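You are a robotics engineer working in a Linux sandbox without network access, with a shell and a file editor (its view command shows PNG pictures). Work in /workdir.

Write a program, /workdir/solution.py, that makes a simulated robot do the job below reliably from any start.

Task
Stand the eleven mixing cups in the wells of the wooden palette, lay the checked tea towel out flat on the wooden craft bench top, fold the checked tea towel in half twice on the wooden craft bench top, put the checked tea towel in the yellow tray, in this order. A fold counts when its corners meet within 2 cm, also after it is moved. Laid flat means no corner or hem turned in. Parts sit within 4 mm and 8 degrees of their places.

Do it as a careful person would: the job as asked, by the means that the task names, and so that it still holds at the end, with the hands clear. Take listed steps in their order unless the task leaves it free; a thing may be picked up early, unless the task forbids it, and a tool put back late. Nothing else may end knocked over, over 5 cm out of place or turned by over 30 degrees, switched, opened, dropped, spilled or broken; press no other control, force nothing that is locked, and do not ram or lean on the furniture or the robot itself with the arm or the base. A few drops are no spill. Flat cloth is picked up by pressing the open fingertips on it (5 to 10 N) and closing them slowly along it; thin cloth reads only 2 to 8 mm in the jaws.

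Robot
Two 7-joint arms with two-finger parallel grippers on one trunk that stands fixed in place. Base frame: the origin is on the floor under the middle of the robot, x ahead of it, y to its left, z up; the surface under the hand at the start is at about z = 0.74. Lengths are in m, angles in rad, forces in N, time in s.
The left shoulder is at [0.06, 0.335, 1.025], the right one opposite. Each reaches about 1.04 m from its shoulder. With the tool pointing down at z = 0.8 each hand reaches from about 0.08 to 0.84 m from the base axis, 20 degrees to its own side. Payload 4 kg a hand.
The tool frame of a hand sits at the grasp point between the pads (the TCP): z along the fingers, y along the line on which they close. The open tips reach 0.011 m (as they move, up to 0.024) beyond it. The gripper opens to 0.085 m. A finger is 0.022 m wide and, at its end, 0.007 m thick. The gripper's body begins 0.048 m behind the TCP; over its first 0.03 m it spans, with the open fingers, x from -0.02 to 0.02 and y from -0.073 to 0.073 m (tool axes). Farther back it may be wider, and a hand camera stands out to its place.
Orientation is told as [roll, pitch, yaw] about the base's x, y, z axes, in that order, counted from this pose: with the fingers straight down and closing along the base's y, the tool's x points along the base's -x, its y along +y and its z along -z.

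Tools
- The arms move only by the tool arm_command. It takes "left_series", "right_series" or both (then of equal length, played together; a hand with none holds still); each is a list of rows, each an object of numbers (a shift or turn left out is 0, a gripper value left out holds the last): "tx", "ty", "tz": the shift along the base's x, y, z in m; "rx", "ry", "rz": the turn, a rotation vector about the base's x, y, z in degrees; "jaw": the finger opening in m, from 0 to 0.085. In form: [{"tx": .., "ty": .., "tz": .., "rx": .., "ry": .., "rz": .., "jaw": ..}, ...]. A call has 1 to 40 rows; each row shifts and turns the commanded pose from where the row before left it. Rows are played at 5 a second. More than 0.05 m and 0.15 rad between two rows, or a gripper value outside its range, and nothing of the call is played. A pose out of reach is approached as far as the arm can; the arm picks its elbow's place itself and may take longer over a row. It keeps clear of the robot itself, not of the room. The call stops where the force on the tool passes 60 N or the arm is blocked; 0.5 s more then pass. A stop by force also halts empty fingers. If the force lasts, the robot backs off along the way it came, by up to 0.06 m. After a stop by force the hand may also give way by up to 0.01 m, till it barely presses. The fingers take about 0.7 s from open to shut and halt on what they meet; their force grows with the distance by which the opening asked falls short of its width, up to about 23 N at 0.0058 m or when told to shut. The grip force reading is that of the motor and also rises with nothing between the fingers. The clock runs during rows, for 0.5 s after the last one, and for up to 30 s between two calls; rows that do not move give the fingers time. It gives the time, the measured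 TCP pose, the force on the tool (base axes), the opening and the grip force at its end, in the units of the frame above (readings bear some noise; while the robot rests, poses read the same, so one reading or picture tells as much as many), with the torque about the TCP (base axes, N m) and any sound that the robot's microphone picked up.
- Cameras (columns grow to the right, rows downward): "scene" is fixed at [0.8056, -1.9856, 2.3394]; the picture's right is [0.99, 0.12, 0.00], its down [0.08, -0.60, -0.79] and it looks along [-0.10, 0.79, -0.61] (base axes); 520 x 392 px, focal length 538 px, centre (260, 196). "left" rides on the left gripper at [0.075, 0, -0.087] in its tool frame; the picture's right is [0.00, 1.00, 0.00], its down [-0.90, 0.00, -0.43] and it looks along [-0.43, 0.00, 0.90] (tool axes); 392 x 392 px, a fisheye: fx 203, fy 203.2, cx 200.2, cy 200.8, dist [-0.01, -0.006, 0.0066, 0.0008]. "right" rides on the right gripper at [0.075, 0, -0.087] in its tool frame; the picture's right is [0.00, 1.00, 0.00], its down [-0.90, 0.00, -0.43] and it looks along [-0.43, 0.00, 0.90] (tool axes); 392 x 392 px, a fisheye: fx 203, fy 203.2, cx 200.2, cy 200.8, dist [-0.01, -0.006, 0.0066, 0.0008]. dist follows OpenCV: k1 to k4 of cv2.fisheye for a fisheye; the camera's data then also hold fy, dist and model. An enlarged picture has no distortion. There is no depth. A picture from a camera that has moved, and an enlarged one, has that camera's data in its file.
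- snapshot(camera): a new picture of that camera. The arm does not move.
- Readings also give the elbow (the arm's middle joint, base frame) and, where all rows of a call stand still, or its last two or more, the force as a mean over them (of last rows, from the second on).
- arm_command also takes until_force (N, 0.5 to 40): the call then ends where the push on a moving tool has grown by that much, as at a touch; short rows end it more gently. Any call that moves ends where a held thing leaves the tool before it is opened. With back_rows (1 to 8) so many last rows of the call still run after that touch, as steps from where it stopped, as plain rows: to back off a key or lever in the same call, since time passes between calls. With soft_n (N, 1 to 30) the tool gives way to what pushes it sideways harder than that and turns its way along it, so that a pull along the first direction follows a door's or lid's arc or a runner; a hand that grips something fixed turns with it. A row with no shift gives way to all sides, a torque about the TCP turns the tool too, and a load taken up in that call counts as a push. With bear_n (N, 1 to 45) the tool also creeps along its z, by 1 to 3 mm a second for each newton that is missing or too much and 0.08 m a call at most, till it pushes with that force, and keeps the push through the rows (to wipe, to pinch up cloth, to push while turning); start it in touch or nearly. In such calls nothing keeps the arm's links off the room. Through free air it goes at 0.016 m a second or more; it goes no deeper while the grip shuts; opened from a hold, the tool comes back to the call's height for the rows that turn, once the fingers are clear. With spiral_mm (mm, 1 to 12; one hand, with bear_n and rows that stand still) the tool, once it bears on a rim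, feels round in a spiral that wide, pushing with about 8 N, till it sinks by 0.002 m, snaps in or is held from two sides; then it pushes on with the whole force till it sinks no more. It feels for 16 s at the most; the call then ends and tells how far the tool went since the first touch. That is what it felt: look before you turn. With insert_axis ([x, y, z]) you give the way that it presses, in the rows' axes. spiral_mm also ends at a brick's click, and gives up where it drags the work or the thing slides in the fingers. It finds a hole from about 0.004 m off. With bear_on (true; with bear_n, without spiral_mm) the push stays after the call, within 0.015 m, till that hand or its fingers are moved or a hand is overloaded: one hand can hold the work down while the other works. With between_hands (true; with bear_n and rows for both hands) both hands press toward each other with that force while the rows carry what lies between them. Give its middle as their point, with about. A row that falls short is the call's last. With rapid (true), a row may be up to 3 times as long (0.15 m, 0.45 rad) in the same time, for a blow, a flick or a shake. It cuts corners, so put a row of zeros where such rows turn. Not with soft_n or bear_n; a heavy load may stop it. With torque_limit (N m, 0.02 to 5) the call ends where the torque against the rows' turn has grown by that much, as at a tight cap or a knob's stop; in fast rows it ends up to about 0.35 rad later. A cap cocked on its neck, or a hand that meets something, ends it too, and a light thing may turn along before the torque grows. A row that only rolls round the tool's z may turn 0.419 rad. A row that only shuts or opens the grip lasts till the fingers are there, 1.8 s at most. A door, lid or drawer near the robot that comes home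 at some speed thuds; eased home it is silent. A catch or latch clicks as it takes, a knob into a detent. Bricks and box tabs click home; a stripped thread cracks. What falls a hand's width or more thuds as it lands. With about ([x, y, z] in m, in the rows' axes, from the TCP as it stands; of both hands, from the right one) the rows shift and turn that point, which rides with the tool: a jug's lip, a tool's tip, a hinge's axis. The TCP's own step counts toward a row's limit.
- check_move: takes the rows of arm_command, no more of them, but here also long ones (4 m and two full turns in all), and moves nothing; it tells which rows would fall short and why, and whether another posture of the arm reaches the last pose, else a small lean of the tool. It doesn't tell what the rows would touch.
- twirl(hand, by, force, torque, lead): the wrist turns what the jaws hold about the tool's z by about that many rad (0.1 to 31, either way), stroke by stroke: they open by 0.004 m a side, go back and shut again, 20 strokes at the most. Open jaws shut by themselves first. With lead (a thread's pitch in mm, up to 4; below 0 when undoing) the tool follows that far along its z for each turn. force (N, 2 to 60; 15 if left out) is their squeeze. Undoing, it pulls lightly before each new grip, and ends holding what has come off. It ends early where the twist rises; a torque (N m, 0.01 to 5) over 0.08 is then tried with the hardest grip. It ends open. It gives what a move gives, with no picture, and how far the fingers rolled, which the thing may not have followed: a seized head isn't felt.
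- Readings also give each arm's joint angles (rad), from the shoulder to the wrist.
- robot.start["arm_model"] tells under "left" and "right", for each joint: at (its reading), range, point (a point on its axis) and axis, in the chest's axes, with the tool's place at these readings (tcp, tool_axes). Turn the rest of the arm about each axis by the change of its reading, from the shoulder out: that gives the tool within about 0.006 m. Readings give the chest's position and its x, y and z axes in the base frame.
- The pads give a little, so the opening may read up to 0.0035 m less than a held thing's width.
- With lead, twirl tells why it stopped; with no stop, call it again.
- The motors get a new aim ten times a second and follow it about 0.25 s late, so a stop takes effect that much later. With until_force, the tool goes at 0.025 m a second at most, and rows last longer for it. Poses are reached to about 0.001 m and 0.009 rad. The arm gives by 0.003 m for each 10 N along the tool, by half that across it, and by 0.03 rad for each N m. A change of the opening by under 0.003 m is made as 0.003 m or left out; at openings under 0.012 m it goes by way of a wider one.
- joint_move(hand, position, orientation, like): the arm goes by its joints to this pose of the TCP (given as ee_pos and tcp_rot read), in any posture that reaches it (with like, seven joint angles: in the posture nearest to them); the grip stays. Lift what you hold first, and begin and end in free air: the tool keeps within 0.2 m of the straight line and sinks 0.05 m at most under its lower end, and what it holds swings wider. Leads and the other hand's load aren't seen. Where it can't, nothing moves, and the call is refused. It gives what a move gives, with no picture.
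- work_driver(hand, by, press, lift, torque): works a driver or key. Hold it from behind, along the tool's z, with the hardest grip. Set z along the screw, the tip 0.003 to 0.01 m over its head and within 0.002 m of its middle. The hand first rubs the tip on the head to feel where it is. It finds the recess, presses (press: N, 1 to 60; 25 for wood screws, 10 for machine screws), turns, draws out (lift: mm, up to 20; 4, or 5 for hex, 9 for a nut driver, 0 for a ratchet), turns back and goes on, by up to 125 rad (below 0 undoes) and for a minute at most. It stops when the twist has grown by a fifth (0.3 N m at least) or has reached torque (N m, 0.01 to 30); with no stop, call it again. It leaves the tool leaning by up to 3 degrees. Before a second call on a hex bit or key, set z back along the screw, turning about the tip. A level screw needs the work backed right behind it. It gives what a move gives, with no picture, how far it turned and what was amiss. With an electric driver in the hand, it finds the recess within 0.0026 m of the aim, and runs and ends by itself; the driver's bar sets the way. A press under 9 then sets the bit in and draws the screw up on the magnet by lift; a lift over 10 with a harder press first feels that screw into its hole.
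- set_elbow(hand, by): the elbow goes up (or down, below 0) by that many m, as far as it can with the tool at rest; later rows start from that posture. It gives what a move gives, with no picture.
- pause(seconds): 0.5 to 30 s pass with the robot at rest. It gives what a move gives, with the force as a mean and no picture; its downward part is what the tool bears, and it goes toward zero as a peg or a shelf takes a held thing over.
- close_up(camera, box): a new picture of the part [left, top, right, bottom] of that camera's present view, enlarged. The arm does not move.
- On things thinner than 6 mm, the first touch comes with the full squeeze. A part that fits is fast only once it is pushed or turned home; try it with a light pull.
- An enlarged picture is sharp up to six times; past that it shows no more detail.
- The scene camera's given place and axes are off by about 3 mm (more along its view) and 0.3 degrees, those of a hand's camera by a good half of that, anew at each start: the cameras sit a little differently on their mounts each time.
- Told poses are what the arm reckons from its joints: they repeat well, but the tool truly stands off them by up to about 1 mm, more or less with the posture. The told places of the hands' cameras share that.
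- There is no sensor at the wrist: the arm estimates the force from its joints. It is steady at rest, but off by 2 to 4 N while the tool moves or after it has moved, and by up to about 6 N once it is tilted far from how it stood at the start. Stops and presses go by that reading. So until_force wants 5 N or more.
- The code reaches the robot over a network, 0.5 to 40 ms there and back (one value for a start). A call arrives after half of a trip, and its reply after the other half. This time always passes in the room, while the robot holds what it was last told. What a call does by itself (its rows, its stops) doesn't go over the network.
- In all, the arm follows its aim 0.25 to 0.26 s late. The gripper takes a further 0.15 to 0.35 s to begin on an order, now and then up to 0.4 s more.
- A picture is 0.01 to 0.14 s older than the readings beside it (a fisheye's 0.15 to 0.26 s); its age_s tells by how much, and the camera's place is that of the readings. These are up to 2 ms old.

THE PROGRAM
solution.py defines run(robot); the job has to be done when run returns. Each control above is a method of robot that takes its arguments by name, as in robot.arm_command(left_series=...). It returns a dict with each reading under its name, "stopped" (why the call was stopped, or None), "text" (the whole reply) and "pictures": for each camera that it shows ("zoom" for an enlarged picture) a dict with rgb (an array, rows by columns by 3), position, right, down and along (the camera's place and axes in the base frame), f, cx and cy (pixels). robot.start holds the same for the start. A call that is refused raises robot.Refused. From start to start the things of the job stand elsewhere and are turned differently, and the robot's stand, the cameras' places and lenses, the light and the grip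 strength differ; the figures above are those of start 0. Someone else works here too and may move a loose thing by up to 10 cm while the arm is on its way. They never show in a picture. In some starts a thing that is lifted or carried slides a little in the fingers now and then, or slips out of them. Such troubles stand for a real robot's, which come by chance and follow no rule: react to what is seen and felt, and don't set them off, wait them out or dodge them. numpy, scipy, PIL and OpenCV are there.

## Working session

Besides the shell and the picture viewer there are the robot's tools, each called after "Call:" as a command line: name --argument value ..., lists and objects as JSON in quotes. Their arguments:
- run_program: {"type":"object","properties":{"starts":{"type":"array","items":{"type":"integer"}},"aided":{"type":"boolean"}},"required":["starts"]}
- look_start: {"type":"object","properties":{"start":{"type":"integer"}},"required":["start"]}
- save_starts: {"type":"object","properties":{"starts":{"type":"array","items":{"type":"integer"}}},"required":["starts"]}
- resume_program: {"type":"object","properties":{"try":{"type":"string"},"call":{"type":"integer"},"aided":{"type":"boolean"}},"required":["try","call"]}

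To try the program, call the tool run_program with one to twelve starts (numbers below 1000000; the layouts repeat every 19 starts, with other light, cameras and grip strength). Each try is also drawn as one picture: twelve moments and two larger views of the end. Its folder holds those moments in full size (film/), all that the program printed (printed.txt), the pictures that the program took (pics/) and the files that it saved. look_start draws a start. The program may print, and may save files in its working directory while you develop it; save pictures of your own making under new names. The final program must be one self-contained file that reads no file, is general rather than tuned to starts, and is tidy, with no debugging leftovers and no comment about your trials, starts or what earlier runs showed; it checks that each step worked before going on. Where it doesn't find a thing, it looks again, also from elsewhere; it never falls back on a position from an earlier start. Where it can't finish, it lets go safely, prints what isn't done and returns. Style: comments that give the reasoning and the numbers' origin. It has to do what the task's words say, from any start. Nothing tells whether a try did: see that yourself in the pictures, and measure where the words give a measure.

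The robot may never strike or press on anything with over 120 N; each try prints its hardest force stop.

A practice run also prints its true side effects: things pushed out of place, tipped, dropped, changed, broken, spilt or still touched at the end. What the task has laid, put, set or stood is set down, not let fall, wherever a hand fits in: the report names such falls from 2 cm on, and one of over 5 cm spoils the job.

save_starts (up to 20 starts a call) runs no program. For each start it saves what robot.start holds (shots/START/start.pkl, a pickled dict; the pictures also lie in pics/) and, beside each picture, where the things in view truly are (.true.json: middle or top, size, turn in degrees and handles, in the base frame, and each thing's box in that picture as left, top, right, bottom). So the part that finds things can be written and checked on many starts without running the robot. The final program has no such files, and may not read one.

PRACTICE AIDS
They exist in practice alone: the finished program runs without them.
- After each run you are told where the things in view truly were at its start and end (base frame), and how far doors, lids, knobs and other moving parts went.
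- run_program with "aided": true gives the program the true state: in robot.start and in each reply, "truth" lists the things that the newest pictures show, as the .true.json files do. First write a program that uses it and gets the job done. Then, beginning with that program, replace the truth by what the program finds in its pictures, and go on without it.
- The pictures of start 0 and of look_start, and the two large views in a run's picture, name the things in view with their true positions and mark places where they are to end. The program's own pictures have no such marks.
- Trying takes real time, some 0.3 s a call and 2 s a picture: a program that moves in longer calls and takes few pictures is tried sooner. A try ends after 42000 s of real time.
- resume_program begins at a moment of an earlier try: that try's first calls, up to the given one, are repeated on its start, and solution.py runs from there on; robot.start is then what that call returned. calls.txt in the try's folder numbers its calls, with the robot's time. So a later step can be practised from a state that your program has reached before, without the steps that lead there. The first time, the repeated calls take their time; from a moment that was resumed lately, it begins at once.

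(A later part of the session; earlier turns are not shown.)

```bash
cd /workdir && ls && ls src dev | head -150 && wc -l src/*
```

```text
dev
pics
runs
shots
solution.py
src
src_bak10
src_bak11
src_bak12
src_bak13
src_bak14
src_bak15
src_bak8
src_bak9
start0
view
dev:
after_flat.py
boards.py
brief.py
build.py
cfg.sh
corners.py
creases.py
e1.py
e10.py
e11.py
e12.py
e13.py
e14.py
e2.py
e3.py
e4.py
e5.py
e6.py
e7.py
e8.py
e9.py
ed.py
flow.py
gaps.py
hang1.py
hooks.py
kin.py
l610.sh
l654.sh
l658.sh
last.sh
layers.py
mock.py
mont.py
packets.py
pick.sh
sol.py
strips.py
summ.py
t_blunt.py
t_cl.py
t_cl2.py
t_cl3.py
t_class.py
t_corner.py
t_cup.py
t_deep.py
t_edge.py
t_elbow.py
t_f2.py
t_flat.py
t_gap.py
t_gap2.py
t_m.py
t_pat.py
t_ridge.py
t_slay.py
t_spots.py
t_sv.py
t_tilt.py
tips.py
vis.py
x1.py
x2.py
x3.py
x4.py
x_base.py
y1.py
y10.py
y2.py
y3.py
y4.py
y5.py
y6.py
y7.py
y8.py
y9.py
z1.py
z2.py
z3.py
z4.py

src:
p0_head.py
p1_arms.py
p2_views.py
p3_bench.py
p4_cups_seen.py
p5_cups_job.py
p6_towel_seen.py
p7_towel_hands.py
p8_towel_job.py
p9_run.py
    76 src/p0_head.py
   243 src/p1_arms.py
   158 src/p2_views.py
   139 src/p3_bench.py
   188 src/p4_cups_seen.py
   262 src/p5_cups_job.py
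   276 src/p6_towel_seen.py
   426 src/p7_towel_hands.py
   315 src/p8_towel_job.py
   136 src/p9_run.py
  2219 total
```

```bash
cd /workdir && cat src/p7*
```

```text
# ----------------------------------------------------------------------------------------
# Handling the towel
# ----------------------------------------------------------------------------------------

PINCH_FORCE = 9       # the upper end of the 5 to 10 N that flat cloth wants
PLEAT_OPENING = 0.04  # a narrower pinch raises too little cloth, a wider one bunches it
CORNER_INSET = 0.035  # a corner pinched within 2.5 cm of its point may stay creased for good
LEAST_SPAN = 0.21     # at 0.185 m the two cameras touch
LEAST_CLEARANCE = 0.015
HEM_FLAP = 0.052      # from the hem to the inner finger; the outer one is just on the cloth


@dataclass
class Lane:
    """The free strip of bench between the board and the tray."""
    edge_x: float
    right_y: float
    tray: Rectangle

    @property
    def left_y(self):
        return self.tray.corners[:, 1].min()

    @property
    def middle(self):
        return np.array([self.place(TOWEL_LENGTH)[0], (self.right_y + self.left_y) / 2])

    def place(self, depth):
        """Where the flat towel's centre belongs if it measures `depth` along x: clear of the
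        bench's edge and the robot, within reach of upright hands, and next to the board."""
        spare = (TOWEL_LENGTH - depth) / 4
        return np.array([max(self.edge_x + 0.025, 0.36) + spare + depth / 2,
                         self.right_y + 0.04 + TOWEL_LENGTH / 2])

    def has_room(self, point):
        """Whether a finger can come down here, on the bench or in the tray."""
        in_lane = self.right_y + 0.01 < point[1] < self.left_y + 0.1 and point[0] > self.edge_x + 0.008
        from_tray = self.tray.outside(point)
        return from_tray < -0.018 or (in_lane and from_tray > 0.015)


@dataclass
class Grip:
    """Where a hand pinches up a pleat."""
    hand: str
    point: np.ndarray
    along: np.ndarray   # the pleat's direction; the cloth hangs straight if it faces the other hand
    inward: np.ndarray  # from the hem into the cloth; zero where there is no hem to go by
    opening: float
    flap: float = 0.0   # the cloth between the hem and the inner finger
    heading: float = None  # if the hand is to keep it; else it turns to face the other hand
    lean: int = 0       # towards the heading, as far as the reach allows
    top: float = 0.0    # how high the cloth may be piled there
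    step: float = 0.0   # how much higher the inner finger stands than the outer one
    sway: tuple = (0.0, 0.0)    # by how many degrees, and which way, the wrist swings once it has lifted
    travel: tuple = (0.0, 0.0)  # how far it is to slide, for which it needs reach too

    @classmethod
    def on_hem(cls, hand, hem_point, along, cloth_point, opening, flap):
        """One finger behind the other as seen from the hem."""
        inward = np.sign(cross(along, cloth_point - hem_point)) * direction(bearing(along) + 90)
        return cls(hand, hem_point + (flap - opening / 2) * inward, along, inward, opening, flap)

    @classmethod
    def on_tip(cls, hand, tip, inward, depth=0.055, opening=0.055):
        """Crosswise, this far in from a tip. Wide open, it takes hold of any number of layers."""
        return cls(hand, tip.point + depth * inward, inward, np.zeros(2), opening, top=0.1 * depth)

    @classmethod
    def on_corner(cls, hand, corner, inset):
        if not corner.real:
            return cls.on_tip(hand, corner, corner.inward, 0.05)
        along, across = corner.hems
        return cls.on_hem(hand, corner.point + inset * along, along, corner.point + across,
                          PLEAT_OPENING, HEM_FLAP)

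    @property
    def shut(self):
        """Where the two tips meet."""
        return self.point + self.opening / 2 * self.inward

    def fingers(self):
        """Where the two open tips come down."""
        out = (self.opening + FINGER_THICKNESS) / 2 * direction(bearing(self.along) + 90)
        return self.point + [out, -out]

    def headings(self):
        """The heading for pinching, and the one that turns the pleat to the other hand. The
        camera goes on the inner side unless the wrist's range of 175 degrees forbids it."""
        if self.heading is not None:
            return self.heading, self.heading
        for flip in (0, 180):
            facing = (flip - 90) * SIDE[self.hand]
            heading = wrap(bearing(self.along) + flip, facing)
            if abs(heading - azimuth(self.hand, self.point)) < 155:
                break
        return heading, facing

    def pose(self, height):
        """With the open tips this high over the bench. Both tips must press alike, so the hand
        may lean only about the line on which they close."""
        heading = self.headings()[0]
        roll = Rotation.from_rotvec(np.arctan2(self.step, self.opening) * np.cross(at_height(self.inward, 0), UP))
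        for lean in sorted(range(-30, 35, 5), key=lambda lean: abs(lean - self.lean)):
            z = BENCH_Z + height + self.step / 2 + FINGER_WIDTH / 2 * abs(direction(lean)[1])
            axes = roll.as_matrix() @ tool_axes(tool_pose(np.zeros(3), heading, lean))
            pose = pose_of(at_height(self.point, z) - tip_length(self.opening) * axes[:, 2], axes, heading)
            if in_reach(self.hand, pose) and in_reach(self.hand, shifted(pose, *self.travel)):
                return pose
        raise Trouble(f"the {self.hand} hand cannot pinch at {np.round(self.point, 2)}")


class Ridge:
    """A pleat right across the towel, which both hands move as one piece and lay along a way."""

    def __init__(self, grips, line, way):
        self.grips, self.way = grips, way
        self.middle = (grips[0].shut + grips[1].shut) / 2
        # Its line turns square to the way; in doubt so that the left hand comes to the left.
        angle = wrap(bearing(line), wrap(bearing(grips[0].point - grips[1].point), 90), 180)
        self.turn = wrap(bearing(way) + 90, 90 + 0.7 * (angle - 90), 180) - angle

    def pose(self, grip, middle, height, tilt=0.0, turned=1.0):
        """At a station: the middle between the fingertips, their height, how far the crest is
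        tilted forwards, and how much of the turn is made."""
        turn = Rotation.from_euler("z", turned * self.turn, degrees=True)
        roll, sway = Rotation.from_rotvec(np.cross(UP, at_height(
            [tilt * self.way, np.multiply(turned, grip.sway)], 0)), degrees=True)
        axes = (roll * turn * sway).as_matrix() @ tool_axes(tool_pose(np.zeros(3), grip.heading, grip.lean))
        corner = np.abs(axes[2, :2]) @ (FINGER_WIDTH / 2, FINGER_THICKNESS * bool(grip.step))
        tip = at_height(middle, BENCH_Z + height + corner) + turn.apply(at_height(grip.shut - self.middle, 0))
        return pose_of(tip - axes @ SHUT_TIP, axes, grip.heading + turned * self.turn)

    def paths(self, stations):
        return {grip.hand: [self.pose(grip, *station) for station in stations] for grip in self.grips}

    def can_follow(self, stations):
        """The last joint ends at 175 degrees, and it must spin where the wrist is nearly straight."""
        for station in stations:
            poses = {grip.hand: self.pose(grip, *station) for grip in self.grips}
            bends, twists = np.transpose([wrist_angles(hand, pose) for hand, pose in poses.items()])
            if bends.min() < 10 or np.abs(twists).max() > 155 or clearance(poses) < LEAST_CLEARANCE \
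                    or not all(in_reach(hand, pose) for hand, pose in poses.items()):
                return False
        return True


class ClothHands:
    """What the hands can do with the towel."""

    def __init__(self, eyes, lane):
        self.eyes, self.arms, self.lane = eyes, eyes.arms, lane
        self.held = {}
        self.track = lane.middle[1]  # the y between the hands while they hold the towel spread
        self.drawn = None  # the way in which it was drawn out, if one hand put it down last

    def rest(self, hand):
        self.arms.move({hand: resting_pose(hand, -90 * SIDE[hand])}, rapid=True)

    def look(self, spot=None, height=0.43, z=CLOTH_Z):
        """A sharp top view of the whole towel, which is searched for if it is not at the spot.
        The right camera is the calibrated one, but only the left one gets over the tray."""
        lane = self.lane
        search = [lane.middle, lane.tray.centre, lane.middle - [0, 0.3], lane.middle + [0.2, 0]]
        spot = search.pop(0) if spot is None else spot
        for centred in (False, True):
            view = None
            while view is None:
                hand = "left" if spot[1] > lane.left_y - 0.05 else "right"
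                hand = OTHER[hand] if hand in self.held else hand
                poses = {hand: viewing_pose(hand, spot, height, -90 * SIDE[hand])}
                if not self.held:
                    poses[OTHER[hand]] = resting_pose(OTHER[hand], 90 * SIDE[hand])
                self.arms.move(poses, jaw=JAW_MAX, rapid=True)
                pictures = [self.eyes.snapshot(hand)]
                try:
                    view = TowelView(pictures, (lane.edge_x - 0.02, spot[1] - 0.4),
                                     (1.0, spot[1] + 0.4), lane.edge_x)
                except OutOfSight:
                    if self.held or not search:
                        raise
                    spot = search.pop(0)
            low, high = view.edge.min(axis=0) - 0.025, view.edge.max(axis=0) + 0.025
            if self.held or centred or not view.cut_off.any():
                break
            spot = (low + high + view.edge[view.cut_off].mean(axis=0)) / 3
        pictures += self.eyes.tiles(hand, low, high, z)
        view = TowelView(pictures, low, high, lane.edge_x, z)
        dev_towel(view, pictures, lane)  # DEV
        return view

    def glance(self, hand, spot):
        """A top view of the towel around a spot, from where the hand is."""
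        low, high, z = spot - 0.08, spot + 0.08, CLOTH_Z + LAYER
        pictures = [self.eyes.close_up(hand, low, high, z)]
        view = TowelView(pictures, low, high, self.lane.edge_x, z)
        dump('glance', pictures=pictures, low=low, high=high, edge_x=self.lane.edge_x); DEV['n'] -= 1; show('glance', view, [(view.edge, (255, 0, 0))])  # DEV
        return view

    def can_pinch(self, grips, onward=None):
        """Whether the hands can take these grips, and go on along paths."""
        try:
            paths = {grip.hand: [grip.pose(0.09), grip.pose(0.0)] for grip in grips}
        except Trouble:
            return False
        poses = {hand: self.arms.aim[hand] for hand in self.held}
        poses.update({hand: path[-1] for hand, path in paths.items()})
        if len(poses) == 2 and clearance(poses) < LEAST_CLEARANCE:
            return False
        for hand, path in (onward or {}).items():
            paths[hand] += path
        fingers = np.vstack([grip.fingers() for grip in grips])
        return all(map(self.lane.has_room, fingers)) and self.arms.can_move(paths)

    def approach(self, grips):
        self.arms.move({grip.hand: grip.pose(0.09) for grip in grips}, rapid=True,
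                       jaw={grip.hand: grip.opening for grip in grips})
        self.arms.move({grip.hand: [grip.pose(grip.top + height) for height in (0.025, 0.012, 0.005)]
                        for grip in grips})

    def slide(self, grips, *shifts):
        """Press the open tips on the cloth and slide it: it clings to them better than to the
        bench. Each of the shifts holds one vector for each grip, counted from its start."""
        self.approach(grips)
        hands = [grip.hand for grip in grips]
        self.arms.set_jaws(hands, *[grips[0].opening] * 3, bear_n=6)
        self.arms.move({hand: [shifted(self.arms.aim[hand], *shift) for shift in path]
                        for hand, *path in zip(hands, *shifts)}, step=0.015, bear_n=6)
        log('slid', [self.arms.force(h) for h in hands])  # DEV
        self.arms.shift(hands, z=0.08)

    def press_tip(self, corner):
        """Stroke the shut fingers outwards over a corner whose tip stands up, and press it down."""
        hand = "left" if corner.point[1] > self.lane.middle[1] else "right"
        grip = Grip(hand, corner.point + 0.032 * corner.inward, direction(bearing(corner.inward) + 90),
                    np.zeros(2), 0.0, travel=-0.024 * corner.inward)
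        log('== press', corner.point)  # DEV
        self.rest(OTHER[hand])
        if self.can_pinch([grip]):
            self.approach([grip])
            self.arms.shift([hand], *grip.travel, step=0.006)
            self.arms.set_jaws([hand], 0, 0, 0, bear_n=6)
            log('pressed', self.arms.force(hand), self.tip(hand))  # DEV
            self.arms.shift([hand], z=0.08)

    def gather(self, grips, gap):
        """Press the open tips on the cloth and shut them slowly to a gap. At a hem the hand moves
        inward as they shut, so that the inner finger stands still and pins the towel where it lies."""
        arms = self.arms
        self.approach(grips)
        steps = round((max(grip.opening for grip in grips) - gap) / 0.005)
        pressing = 6 + round(max(grip.top for grip in grips) / 0.003)  # it creeps 3 mm a row
        series = {}
        for grip in grips:
            widths = np.linspace(grip.opening, gap, steps + 1)[1:]
            # A row without any shift would wait a second for the fingers.
            shift = at_height(grip.inward * (grip.opening - gap) / 2 / steps, -0.0001)
            closing = [dict(zip(ROW_KEYS, shift.tolist()), jaw=width) for width in widths.tolist()]
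            series[f"{grip.hand}_series"] = [{"jaw": grip.opening}] * pressing + closing + [{"jaw": gap}] * 3
        stopped = arms.call("arm_command", **series, bear_n=PINCH_FORCE)["stopped"]
        for grip in grips:
            arms.resync(grip.hand)
        log('pinched', [(g.hand, g.point, arms.opening(g.hand), arms.force(g.hand), arms.aim[g.hand][2]) for g in grips])  # DEV
        if stopped:
            self.let_go(grip.hand for grip in grips)
            raise Slipped(stopped)

    def pinch(self, grips):
        """Take up a pleat with each grip."""
        arms = self.arms
        self.gather(grips, 0.0)
        self.held.update({grip.hand: grip for grip in grips})
        if any(g.step for g in grips): both_shots(arms, 'shut')  # DEV
        self.check_hold(0.0013)
        arms.shift([grip.hand for grip in grips], z=0.02, step=0.011)
        log('  lifted', [arms.opening(g.hand) for g in grips])  # DEV
        self.check_hold(0.0013)
        self.drawn = np.zeros(2)

    def check_hold(self, least=0.0005):
        """A full pleat keeps the jaws 1.5 mm or more apart; empty, they read 0."""
        for hand in self.held:
            if self.arms.opening(hand) < least:
                raise Slipped(f"the {hand} hand holds no cloth")

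    def let_go(self, hands):
        hands = list(hands)
        self.arms.set_jaws(hands, 0.055)
        for hand in hands:
            self.held.pop(hand, None)
        self.arms.shift(hands, z=0.08, step=0.025)

    def holding_pose(self, hand, xy, height):
        return reaching_pose(hand, at_height(xy, BENCH_Z + height), self.held[hand].headings()[1], SHUT_TIP)

    def side_by_side(self, span, *stations):
        """Paths of both hands, a span apart, through stations given as (x, height)."""
        return {hand: [self.holding_pose(hand, (x, self.track + SIDE[hand] * span / 2), height)
                       for x, height in stations] for hand in HANDS}

    def plan_ridge(self, ends, opening, way, stations, left_flip):
        """How to hold a ridge at its two ends: with the hands as upright as they can be if they
        are to take it through the stations without touching each other. A hand's flip is 1 with
        its camera towards the other hand, else -1."""
        for leans in sorted(itertools.product(range(0, 40, 10), repeat=2), key=np.linalg.norm):
            for order, *flips in itertools.product((1, -1), [left_flip], (1, -1)):
                grips = []
                for hand, point, lean, flip in zip(HANDS, ends[::order], leans, flips):
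                    along = flip * unit(np.mean(ends, axis=0) - point)
                    heading = wrap(bearing(along), azimuth(hand, point))
                    grips.append(Grip(hand, point, along, np.zeros(2), opening,
                                      heading=heading, lean=flip * lean))
                ridge = Ridge(grips, ends[0] - ends[1], way)
                if ridge.can_follow([(ridge.middle, 0, 0, 0), *stations]) \
                        and self.can_pinch(grips, ridge.paths(stations)):
                    log('  ridge', [(g.hand, g.point, round(g.heading), g.lean) for g in grips])  # DEV
                    return ridge
        raise Trouble("the two hands find no room on the towel")

    def clamp(self, ridge, stations):
        """Take a fold by its faces. The stations lead from above it down to the bench in front
        of it, on till it lies between the fingers, and on while they shut."""
        arms, opening = self.arms, ridge.grips[0].opening
        arms.move(ridge.paths(stations[:1]), jaw=opening, rapid=True)
        arms.move(ridge.paths(stations[1:-2]), step=0.008)
        hand_shot(arms, 'left', 'in', (110, 150, 290, 330)); log_towel('in')  # DEV
        for station, width in zip(stations[-2:], (0.6 * opening, 0.2 * opening)):
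            arms.move(ridge.paths([station]), jaw=width)
        arms.set_jaws(HANDS, 0, 0)
        self.held = {grip.hand: grip for grip in ridge.grips}
        hand_shot(arms, 'left', 'shut', (110, 150, 290, 330)); log('clamped', [(arms.opening(h), arms.force(h)) for h in HANDS]); log_towel('shut')  # DEV
        self.check_hold(0.0013)

    def carry(self, paths):
        self.arms.move(paths, step=0.02)
        log('  tips', [self.tip(h) for h in self.held], [self.arms.opening(h) for h in self.held]); log_towel('carried')  # DEV
        self.check_hold()

    def leave(self, way, rise=0.025):
        """Open the jaws a little and draw the hands off along a way, so that what they held tips over that way."""
        self.arms.set_jaws(HANDS, 0.03)
        self.held = {}
        self.arms.move({hand: [shifted(self.arms.aim[hand], *ahead * way, up)
                               for ahead, up in ((0.04, rise), (0.06, 0.09))] for hand in HANDS}, step=0.015)

    def tip(self, hand):
        pose = self.arms.pose(hand)
        return pose[:3] + tool_axes(pose) @ SHUT_TIP

    def span(self):
        return np.linalg.norm(self.tip("left") - self.tip("right"))

    def diagonal(self, hand):
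        """The far and the near end of a hand's longest way across the lane."""
        side, y = SIDE[hand], self.lane.middle[1]
        return np.array([[0.74, y - 0.13 * side], [max(self.lane.edge_x + 0.03, 0.33), y + 0.22 * side]])

    def trail(self, hand):
        """Let the towel hang from one hand, so that a corner is lowest, and draw it across the
        lane on a shallow slope: friction rolls that corner out flat. Returns the way drawn."""
        start, end = self.diagonal(hand)
        clear = TOWEL_DIAGONAL + 0.01
        self.arms.move({hand: [self.holding_pose(hand, self.lane.middle, 0.3),
                               self.holding_pose(hand, start, clear)]})
        log_towel('hang')  # DEV
        self.arms.move({hand: [self.holding_pose(hand, start, clear - 0.06),
                               self.holding_pose(hand, (start + end) / 2, 0.28),
                               self.holding_pose(hand, end, 0.13)]}, step=0.035)
        self.check_hold()
        return start, end

    def put_down(self, hand):
        """Draw the towel out on the bench at its full length, and let go."""
        far, near = self.diagonal(hand)
        self.arms.move({hand: [self.holding_pose(hand, near, 0.34),
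                               self.holding_pose(hand, far + 0.1 * (near - far), 0.03)]})
        self.let_go([hand])
        self.drawn = unit(far - near)

    def hang(self, way, span):
        """Lift the towel clear with both hands, at the place from which it will be laid. The
        hands swing into line about their middle, so that they keep their distance."""
        middle = self.lane.middle[0]
        top = (middle - 0.24 if way > 0 else middle + 0.27, TOWEL_LENGTH)
        paths = self.side_by_side(span, (middle, 0.25), top)
        halfway = {hand: (self.arms.aim[hand] + paths[hand][0]) / 2 for hand in HANDS}
        apart = (halfway["left"] - halfway["right"])[:3]
        for hand in HANDS:
            paths[hand].insert(0, shifted(halfway[hand], *SIDE[hand] * (span * unit(apart) - apart) / 2))
        self.arms.move(paths)
        self.check_hold()

    def stretch(self, way):
        """Hang the towel and draw it taut; returns a span at which it is just slack again."""
        self.hang(way, max(self.span() - 0.015, LEAST_SPAN))
        more = (TOWEL_DIAGONAL - self.span()) / 2
        self.arms.move({hand: self.holding_pose(hand, self.tip(hand)[:2] + [0, SIDE[hand] * more], TOWEL_LENGTH)
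                        for hand in HANDS}, step=0.005, until_force=6)
        log('  stretched', self.span(), self.arms.force('left'), self.arms.force('right')); log_towel()  # DEV
        self.check_hold()
        return max(self.span() - 0.012, LEAST_SPAN)

    def draw_over_edge(self, span, depth):
        """Let the lower hem hang 4 cm below the bench top and draw it up over the near edge,
        which catches and opens a tip that is tucked under too tightly to roll out."""
        edge, low = self.lane.edge_x, depth - HEM_FLAP - 0.045
        out = (edge - 0.028, low + 0.07)
        drawing = self.side_by_side(span, out, (out[0], low), (edge + 0.035, low), (edge + 0.15, low + 0.01))
        if self.arms.can_move(drawing):
            log('== edge')  # DEV
            self.arms.move(self.side_by_side(span, out), step=0.02)
            self.check_hold()
            self.arms.move(drawing, step=0.01)

    def lay(self, way, span, depth, end):
        """Lay down the towel, which hangs `depth` low, while the hands move to x = `end`: away
        from the robot (way 1) or towards it (way -1)."""
        start, _, z = self.tip("left")
        if all(grip.flap for grip in self.held.values()):  # going back a little spreads the flap
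            last = [(end + way * 0.02, 0.028), (end + way * 0.01, 0.012), (end - way * 0.008, 0.004)]
        else:  # a corner may dangle under a hand, and is not to be creased
            last = [(end - way * 0.03, 0.03), (end, 0.018)]
        self.arms.move(self.side_by_side(span, (start, min(depth - 0.02, z - BENCH_Z)), *last), step=0.03)
        log_towel('laid')  # DEV
        self.check_hold()
        self.let_go(HANDS)
```

```bash
cd /workdir && cat src/p8*
```

```text
# ----------------------------------------------------------------------------------------
# Spreading and folding
# ----------------------------------------------------------------------------------------

SMOOTHING = 0.07  # rolls out a hem that is tucked under by half of that
FOLD_DRAG = 0.10  # how much further the hands go than the hanging halves are long
PLEAT_HEIGHT = 0.4 * PLEAT_OPENING
PACKET_SIZE = (TOWEL_LENGTH / 2, TOWEL_WIDTH / 2)
FLAT_MISFIT = 0.18  # at a corner; one with its very tip turned in has 0.28 or more
TIME_LIMIT = 2400   # s; the job takes about 850 s, and folding afresh 350 s more


def lies_flat(view, misfit):
    """Whether all of the towel shows, each corner has its pattern and each hem its full length."""
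    if not view.is_open:
        return False
    points = np.array([corner.point for corner in view.outer_corners])
    sides = np.sort(np.linalg.norm(np.roll(points, -1, axis=0) - points, axis=1))
    short = np.max(np.repeat([TOWEL_WIDTH, TOWEL_LENGTH], 2) - sides)
    log('sides', view.share, sides, [round(corner.misfit, 2) for corner in view.outer_corners])  # DEV
    return short < misfit / 20 and max(corner.misfit for corner in view.outer_corners) < misfit


def first_in_reach(hands, options):
    """The first set of grips that the hands can take."""
    return next(filter(hands.can_pinch, options), None)


def hem_grips(hem):
    """The ways to take a hem's ends with the arms uncrossed. For a hem that runs away from the
    robot, the arm on its side of the lane has the most room at the near end."""
    chord, middle = hem.ends[0].point - hem.ends[1].point, hem.ends[0].point + hem.ends[1].point
    order = 1 if chord[1] - 0.3 * np.sign(middle[1]) * chord[0] > 0 else -1
    # A short stretch ends before the corner, so that its second end needs no inset.
    insets = CORNER_INSET, np.clip(hem.length - CORNER_INSET - LEAST_SPAN, 0, CORNER_INSET)
    for step in (order, -order):
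        grips = [Grip.on_corner(*hold) for hold in zip(HANDS, hem.ends[::step], insets[::step])]
        apart = grips[0].point - grips[1].point
        if apart[1] > -0.3 * hem.length and np.linalg.norm(apart) > LEAST_SPAN - 0.005:
            yield grips


def way_to_lay(grips):
    """The way that leaves the same side of the towel up, so that the held hem falls forward."""
    left, right = grips
    return 1 if cross(left.point - right.point, left.inward + right.inward) > 0 else -1


def lay_by_hem(hands, hem, grips, over_edge=False):
    """Hung by one hem, the towel falls open, and it is then drawn on to the bench. All of it
    comes to lie flat but for the hem in the hands."""
    left, right = grips
    way = 1 if over_edge else way_to_lay(grips)
    span = max(np.linalg.norm(left.point - right.point) - 0.004, LEAST_SPAN)
    # Where the hands hold only a part of the hem, the rest needs room beyond its second end.
    rest_side = np.sign((hem.ends[1].point - hem.ends[0].point) @ (left.point - right.point))
    hands.track = hands.lane.place(TOWEL_WIDTH)[1] - rest_side * hem.flat * (TOWEL_LENGTH - hem.length) / 3
    log('== by hem', round(span,3), way, [(g.opening, g.flap) for g in grips])  # DEV
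    hands.pinch(grips)
    if left.flap and right.flap:
        hands.hang(way, span)
    else:  # a crumpled end may hide any length of hem
        span = hands.stretch(way)
    depth = TOWEL_WIDTH if span > TOWEL_WIDTH - 0.02 else TOWEL_LENGTH
    if over_edge:
        hands.draw_over_edge(span, depth)
    beyond = depth / 2 + SMOOTHING - max(left.flap, right.flap)
    hands.lay(way, span, depth, hands.lane.place(depth)[0] + way * beyond)


def lay_afresh(hands, view, misses, mendings):
    """Lay the towel by its best hem within reach, or after a miss by the next best; returns
    whether there is one. If it lay flat but for a corner, it goes over the bench's edge. A
    picture does not tell to which side a tip is turned in, so the sides take turns."""
    options = [(hem, grips) for hem in view.hems[misses % 3:] for grips in hem_grips(hem)]
    if view.is_open:
        options.sort(key=lambda option: (not view.is_whole(option[0]),
                                         way_to_lay(option[1]) != (-1) ** mendings))
    for hem, grips in options:
        if hands.can_pinch(grips):
            lay_by_hem(hands, hem, grips, view.is_open and view.is_whole(hem))
            return True
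    return False


def smooth(hands, view, flat):
    """Slide a nearly flat towel by the hem that lies best, so that the opposite one trails and
    rolls out; unlike a pinch, this leaves no crease. Returns whether it could be done."""
    if view.share < 0.62:
        return False
    for hem in view.hems:
        if not hem.flat or abs(hem.ends[0].hems[0][1]) < 0.9:
            continue
        breadth, depth = (TOWEL_LENGTH, TOWEL_WIDTH)[::1 if hem.length > 6.2 * CHECK else -1]
        along, across = hem.ends[0].hems
        square = np.array([[0, np.sign(along[1])], [np.sign(across[0]), 0]])
        goal = hands.lane.place(depth) - np.array([breadth, depth]) / 2 @ square
        if hem.length < breadth - 0.01:  # it must be laid again, which is easiest where it is
            goal[1] = hem.ends[0].point[1]
        pull = (hem.ends[0].point - goal) @ square[1]
        if flat and pull < 0:
            continue
        if not flat:
            goal -= max(SMOOTHING - 0.01 - pull, 0) * square[1]
        along = unit(hem.ends[1].point - hem.ends[0].point)
        turn = np.transpose([along, unit(across - across @ along * along)]) @ square
        grips = first_in_reach(hands, (
            [replace(grip, travel=goal + (grip.point - hem.ends[0].point) @ turn - grip.point)
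             for grip in grips] for grips in hem_grips(hem)))
        if grips and goal[0] > hands.lane.edge_x:
            log('== smooth', round(hem.length/CHECK,1), goal - hem.ends[0].point)  # DEV
            shifts = np.array([grip.travel for grip in grips])
            hands.slide(grips, shifts / 2 - 0.025 * square[0], shifts)
            return True
    return False


def take_heap(hands, view, misses):
    """By the tip that most likely is a corner, or after a miss by the next best."""
    def merit(tip):
        jut = tip.point - view.centre
        trailed = 0 if untouched else -jut @ hands.drawn
        return 0.3 * tip.real - 0.15 * tip.misfit + np.linalg.norm(jut) + trailed

    log('== unravel', misses)  # DEV
    # The heap as it was found hides its corners up to 6 cm in from its tips. A narrow pinch
    # takes only the top layer, so that the rest can fall open, but it may miss.
    untouched = hands.drawn is None
    opening = PLEAT_OPENING + 0.015 * (misses % 2)
    if not untouched and not misses: opening = dev_choice('tipw')  # DEV
    options = [[Grip.on_tip(hand, tip, unit(view.centre - tip.point), 0.09 if untouched else 0.05, opening)]
               for tip in sorted(view.corners, key=merit, reverse=True)
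               for hand in (HANDS if tip.point[1] > view.centre[1] else HANDS[::-1])]
    grips = first_in_reach(hands, options[misses % 6 // 2 * 2:] + options)
    if not grips:
        raise Trouble("no tip of the towel is within reach")
    hands.rest(OTHER[grips[0].hand])
    hands.pinch(grips)


def unravel(hands):
    """Make the towel in one hand show a hem. Its lowest point is a corner, and stretched
    between the hand and that corner it drops two more corners, with their hems. If it hangs
    too short for two hands, it is put down, to be taken by that corner next."""
    (first,) = hands.held
    start, end = hands.trail(first)
    try:
        tips = hands.look((start + end) / 2, 0.33).corners
    except OutOfSight:
        tips = []
    tips.sort(key=lambda tip: tip.point @ unit(end - start) - 0.05 * tip.real)
    options = [Grip.on_tip(OTHER[first], tip, tip.inward, 0.055 - 0.01 * tip.real) for tip in tips[:2]]
    grips = first_in_reach(hands, ([grip] for grip in options if np.linalg.norm(
        at_height(grip.point, BENCH_Z) - hands.tip(first)) > LEAST_SPAN))
    if grips:
        hands.pinch(grips)
        hands.track = hands.lane.middle[1]
        hands.lay(1, hands.stretch(1), TOWEL_WIDTH, hands.lane.middle[0] + 0.13)
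    else:
        log('== short', len(tips))  # DEV
        hands.rest(OTHER[first])
        hands.put_down(first)


def recover(hands):
    """After a failed step, free the hands. Returns whether the towel had to be put down."""
    for hand in sorted(hands.held, key=hands.arms.opening):
        if hands.arms.opening(hand) < 0.0005 or len(hands.held) == 2 or hands.tip(hand)[2] < BENCH_Z + 0.05:
            hands.let_go([hand])
    hanging = list(hands.held)
    for hand in hanging:
        hands.rest(OTHER[hand])
        hands.put_down(hand)
    for hand in filter(hands.arms.is_flipped, HANDS):
        log('FLIPPED', hand)  # DEV
        hands.arms.go_home(hand)
    return bool(hanging)


def spread(hands):
    """Get the towel flat and into its place, and return the view of it."""
    misses = slides = mendings = 0
    pressed = False
    while hands.arms.time < TIME_LIMIT and misses < 12:
        try:
            if recover(hands):
                misses = 0
            view = hands.look()
            raised = [corner for corner in view.corners
                      if corner.real and view.shortfall(corner.point) > 0.0045]
            if view.is_open and raised and not pressed:
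                pressed = True
                for corner in raised:
                    hands.press_tip(corner)
                continue
            # The very tip of a corner may keep a crease that no laying takes out.
            flat = lies_flat(view, FLAT_MISFIT + np.interp(mendings, [0, 5, 8], [0, 0.07, 0.2]))
            if flat:
                depth = sum(view.box.size) - view.box.leftward[1]
                if np.linalg.norm(view.centre - hands.lane.place(depth)) < 0.03 or slides > 2:
                    return view
            else: dev_budget()  # DEV
            slides += 1
            if (flat or slides <= 1 + view.is_open) and smooth(hands, view, flat):
                continue
            slides, pressed = 0, False
            if not lay_afresh(hands, view, misses, mendings):
                take_heap(hands, view, misses)
                unravel(hands)
            misses, mendings = 0, mendings + view.is_open
        except Trouble as trouble:
            report(trouble)
            misses += 1
    raise Trouble("the towel does not lie flat")


def fold_once(hands, sheet):
    """Lift the towel by the centre line across its length, so that the halves hang against each
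    other, and lay them down together: no hem is touched, and the pinched ridge becomes the fold.
    The strip comes to lie from left to right, straight before the robot, where both arms reach
    all of it."""
    inset, tilt, way = 0.04, 20, direction(0)
    ends = np.array([sheet.find((TOWEL_LENGTH / 2, across)) for across in (inset, TOWEL_WIDTH - inset)])
    line, hanging = ends.mean(axis=0), TOWEL_LENGTH / 2 - PLEAT_HEIGHT
    end = np.array([max(hands.lane.edge_x + 0.037, 0.37) + hanging,
                    max(hands.lane.right_y + TOWEL_WIDTH / 2 + 0.05, -0.025)])
    start = end - (hanging + FOLD_DRAG) * way
    log('== fold 1', round(sheet.view.box.angle), (1000 * (ends - sheet.view.box.centre) @ sheet.axes[0]).round())  # DEV
    lifting = [(line + (0.15 + 0.85 * share) * (start - line), hanging + 0.035, share * tilt, share)
               for share in np.linspace(0, 1, 5)]
    # The way sets out shallow, so that the hems are brushed backwards as they touch and do not buckle.
    laying = [(point, height, tilt) for point, height in (
        (start + 0.02 * way, hanging + 0.006), (start + 0.08 * way, hanging - 0.025),
        (end - 0.05 * way, 0.03), (end - 0.025 * way, 0.012), (end, 0.006))]
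    ridge = hands.plan_ridge(ends, PLEAT_OPENING, way, lifting + laying, 1)
    hands.pinch(ridge.grips)
    hands.carry(ridge.paths(lifting))
    hands.carry(ridge.paths(laying))
    hands.leave(way)
    # The half that hung behind lies on top. Counted from its other end, a hem's pattern is reversed.
    senses = [np.sign(direction(bearing(axis) + ridge.turn).sum()) for axis in sheet.axes]
    strip = replace(sheet, stripes=sheet.stripes * senses, size=sheet.size / (2, 1))
    return strip.seen_in(hands.look(end - (hanging - TOWEL_LENGTH / 4) * way, 0.35, CLOTH_Z + LAYER))


def fold_again(hands, strip):
    """Towards the tray."""
    view, (away, left), way = strip.view, strip.axes, direction(90)
    reach, tilt, offset = dev_choice('reach'), dev_choice('tilt2'), dev_choice('offset')
    u, v = strip.axes @ (view.edge - view.centre).T
    middle = np.percentile(v[np.abs(u - u.min() - 0.035) < 0.015], [20, 80]).mean() - offset
    hem = view.centre + np.percentile(u[np.abs(v - middle) < 0.012], 25) * away + middle * left
    crest = strip.find((TOWEL_LENGTH / 2 - 0.028, TOWEL_WIDTH / 2))
    log('== fold 2', hem, crest, view.centre)  # DEV
    hanging = TOWEL_WIDTH / 2
    line = (hem + reach * away + crest) / 2
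    end = np.array([line[0], max(hands.lane.right_y + 0.26, 0.0)])
    start = end - (hanging + FOLD_DRAG) * way
    lifting = [(line + (0.15 + 0.85 * share) * (start - line), hanging + 0.025, share * tilt, share)
               for share in np.linspace(0, 1, 5)]
    laying = [(point, height, tilt) for point, height in (
        (start + 0.02 * way, hanging), (start + 0.08 * way, hanging - 0.04),
        (end - 0.05 * way, 0.03), (end - 0.025 * way, 0.014), (end, 0.01))]

    def options():
        for sway, lean, near, turn in itertools.product((30, 20, 40), (-10, -20), HANDS[::-1], (-90, 90)):
            grips = [replace(Grip.on_hem(near, hem, left, view.centre, 0.05, reach), step=0.0015, sway=-sway * away,
                             heading=bearing(away) + turn * SIDE[near]),
                     Grip(OTHER[near], crest, away, np.zeros(2), dev_choice('w2'), heading=bearing(away), lean=lean, sway=lean * away)]
            ridge = Ridge(grips[::SIDE[near]], away, way)
            if ridge.can_follow([(line, 0, 0, 0), *lifting, *laying]) \
                    and hands.can_pinch(ridge.grips, ridge.paths(lifting + laying)):
                log('  ridge', [(g.hand, g.point, round(g.heading), g.lean, g.sway) for g in grips])  # DEV
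                yield ridge

    ridge = next(options(), None)
    if not ridge:
        raise Trouble("the two hands find no room on the strip")
    hands.pinch(ridge.grips)
    log_towel('lifted')  # DEV
    hands.carry(ridge.paths(lifting))
    hands.arms.settle(); both_shots(hands.arms, 'hang'); scene_shot(hands.arms, at_height(start, BENCH_Z + 0.09), 0.16)  # DEV
    hands.carry(ridge.paths(laying))
    hands.arms.settle(); both_shots(hands.arms, 'laid')  # DEV
    hands.leave(way)
    packet = replace(strip, size=strip.size / (1, 2))
    return packet.seen_in(hands.look(end - TOWEL_WIDTH / 4 * way, 0.3, CLOTH_Z + 3 * LAYER))


def put_in_tray(hands, view):
    """Take the folded towel by its last fold and draw it low over the rim of the tray, which
    stands next to it: if it hung, its inner layers could slide out. That fold is a loop 2 cm
    high, and tilted fingers get under it and over it, where a pinch would shift the layers."""
    way, extent = view.box.leftward
    edge, tilt, opening = view.box.centre + extent / 2 * way, 35, 0.03
    log('== carry')  # DEV
    cosine, sine = direction(tilt)

    def wedge(depth, width, height=0.0):
        """The station with the upper fingertips this far in from the edge, the lower ones on the bench."""
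        return edge - (depth - width / 2 * cosine) * way, height + (FINGER_THICKNESS + width / 2) * sine, tilt

    depth = dev_choice('depth3')
    taking = [wedge(0.012, opening, 0.06), wedge(0.012, opening),
              *(wedge(depth, share * opening) for share in (1.0, 0.65, 0.3))]
    end = hands.lane.tray.centre + (PACKET_SIZE[1] / 2 - 0.02) * way
    # Upright hands slacken the upper layers, which then ride on the lowest one.
    drawing = [(taking[-1][0], 0.016, 0), (edge, 0.05, 0), (end - 0.08 * way, 0.05, -5),
               (end - 0.02 * way, 0.03, -15), (end, 0.019, -15)]
    ends = edge + (PACKET_SIZE[0] / 2 - 0.033) * np.outer([1, -1], direction(bearing(way) - 90))
    ridge = hands.plan_ridge(ends, opening, way, taking + drawing, -1)
    hands.clamp(ridge, taking)
    hands.carry(ridge.paths(drawing[:3])); hand_shot(hands.arms, 'left', 'over', (70, 100, 330, 360)); drawing = drawing[3:]  # DEV
    hands.carry(ridge.paths(drawing))
    hands.leave(way)
```

```bash
cd /workdir && cat src/p9*
```

```text
# ----------------------------------------------------------------------------------------
# The job
# ----------------------------------------------------------------------------------------

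STEPS = STAND, SPREAD, FOLD, PUT_AWAY = ("stand the cups in the wells", "lay the towel out flat",
                                         "fold the towel twice", "put the towel in the tray")
LANE_WIDTH = TOWEL_LENGTH + 0.12  # at first there may be as little as 0.26 m
CORNER_GAP = 0.0175  # the 2 cm allowed, less the error of measuring it


class TowelJob:
    """The tray is slid aside to make room for the flat towel, and put back afterwards."""

    def __init__(self, eyes, board, edge_x, done):
        self.eyes, self.done = eyes, done
        eyes.arms.move({"right": resting_pose("right", 90)}, rapid=True)
        tray, _ = find_tray(eyes)
        self.lane = Lane(edge_x, board.corners[:, 1].max(), tray)
        self.hands = ClothHands(eyes, self.lane)
        self.tray_home = tray
        left_y = max(self.lane.right_y + LANE_WIDTH, TOWEL_WIDTH / 2 + 0.04)
        spare = max(left_y + TRAY_SIZE[1] / 2 - tray.centre[1], 0)
        self.tray_aside = Rectangle(tray.centre + [0, spare], 0.0, TRAY_SIZE)

    def may_start_afresh(self):
        return self.eyes.arms.time < TIME_LIMIT - 500

    def move_tray(self, goal):
        recover(self.hands)
        self.hands.rest("right")
        tray, _ = find_tray(self.eyes, self.lane.tray.centre)
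        self.lane.tray = slide_tray(self.eyes, tray, goal)

    def check_folds(self, packet):
        """A fold that is amiss cannot be mended. Only if there is no time to spread the towel
        afresh is it put away as it is."""
        self.done.discard(FOLD)
        log('RESULT est', round(1000 * packet.corner_gap(), 1))  # DEV
        if packet.fills_its_size() and packet.corner_gap() < CORNER_GAP:
            self.done.add(FOLD)
        elif self.may_start_afresh():
            raise Trouble("the corners of the folded towel do not meet")

    def check_in_tray(self, packet):
        tray = self.lane.tray
        packet = packet.seen_in(self.hands.look(tray.centre, 0.3, TRAY_FLOOR_Z + 4 * LAYER))
        log('in tray by', tray.outside(packet.view.edge).max())  # DEV
        self.check_folds(packet)
        if tray.outside(packet.view.edge).max() > 0:
            raise Trouble("the towel is not all in the tray")

    def put_away(self, packet):
        view = packet.view
        beside = [view.box.centre[0], view.edge[:, 1].max() + 0.09 + TRAY_SIZE[1] / 2]
        self.move_tray(Rectangle(np.array(beside), 0.0, TRAY_SIZE))
        for _ in range(3):
            view = self.hands.look(view.centre, 0.3, CLOTH_Z + 3 * LAYER)
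            self.check_folds(packet.seen_in(view))
            try:
                put_in_tray(self.hands, view)
                break
            except Slipped as trouble:
                report(trouble)
                recover(self.hands)
        self.check_in_tray(packet)
        self.move_tray(self.tray_home)
        self.check_in_tray(packet)
        self.done.add(PUT_AWAY)

    def attempt(self):
        self.done -= {SPREAD, FOLD}
        self.move_tray(self.tray_aside)
        view = spread(self.hands)
        log('FLAT')  # DEV
        if lies_flat(view, FLAT_MISFIT + 0.07):
            self.done.add(SPREAD)
        strip = fold_once(self.hands, TopLayer.of_flat(view))
        if not strip.fills_its_size():
            raise Trouble("the corners of the first fold do not meet")
        packet = fold_again(self.hands, strip)
        self.check_folds(packet)
        self.put_away(packet)

    def do(self):
        for _ in range(10):
            try:
                self.attempt()
                return
            except Trouble as trouble:
                if not self.may_start_afresh():
                    print(f"Leaving the towel, because {trouble}.")
                    break
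                report(trouble)
        self.done.discard(FOLD)
        self.move_tray(self.tray_home)


def withdraw(arms):
    """Set down whatever a hand may still hold, let go and clear the bench."""
    for hand in HANDS:
        try:
            if arms.opening(hand) > 0.0005 and arms.readings[f"{hand}_gripper_force"] > 5:
                height = arms.aim[hand][2] - BENCH_Z - tip_length(0.0)
                arms.shift([hand], z=0.01 - height, until_force=8)
                arms.set_jaws([hand], arms.opening(hand) + 0.012)
            arms.shift([hand], z=max(BENCH_Z + 0.2 - arms.aim[hand][2], 0.0))
        except Trouble as trouble:
            print(f"The {hand} hand stays where it is, because {trouble}.")


def run(robot):
    eyes = Eyes(Arms(robot))
    done = set()
    try:
        for hand in reversed(HANDS):
            eyes.arms.go_home(hand)
            eyes.balance(hand)
        eyes.arms.move({"left": resting_pose("left")}, rapid=True)
        cups = CupJob(eyes)
        cups.do()
        dev_cups_result(eyes, cups)  # DEV
        done.add(STAND)
        towel = TowelJob(eyes, cups.board, cups.edge_x, done)
        DEV['towel'] = towel  # DEV
        towel.do()
        towel.hands.rest("left")
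        done.discard(STAND)
        cups.do()  # the swinging towel may have brushed one
        dev_cups_result(eyes, cups)  # DEV
        done.add(STAND)
    except Trouble as trouble:
        print(f"Stopping, because {trouble}.")
        log('STOP', trouble)  # DEV
        withdraw(eyes.arms)
    for step in STEPS:
        print(f"{'Done' if step in done else 'NOT done'}: {step}.")
```

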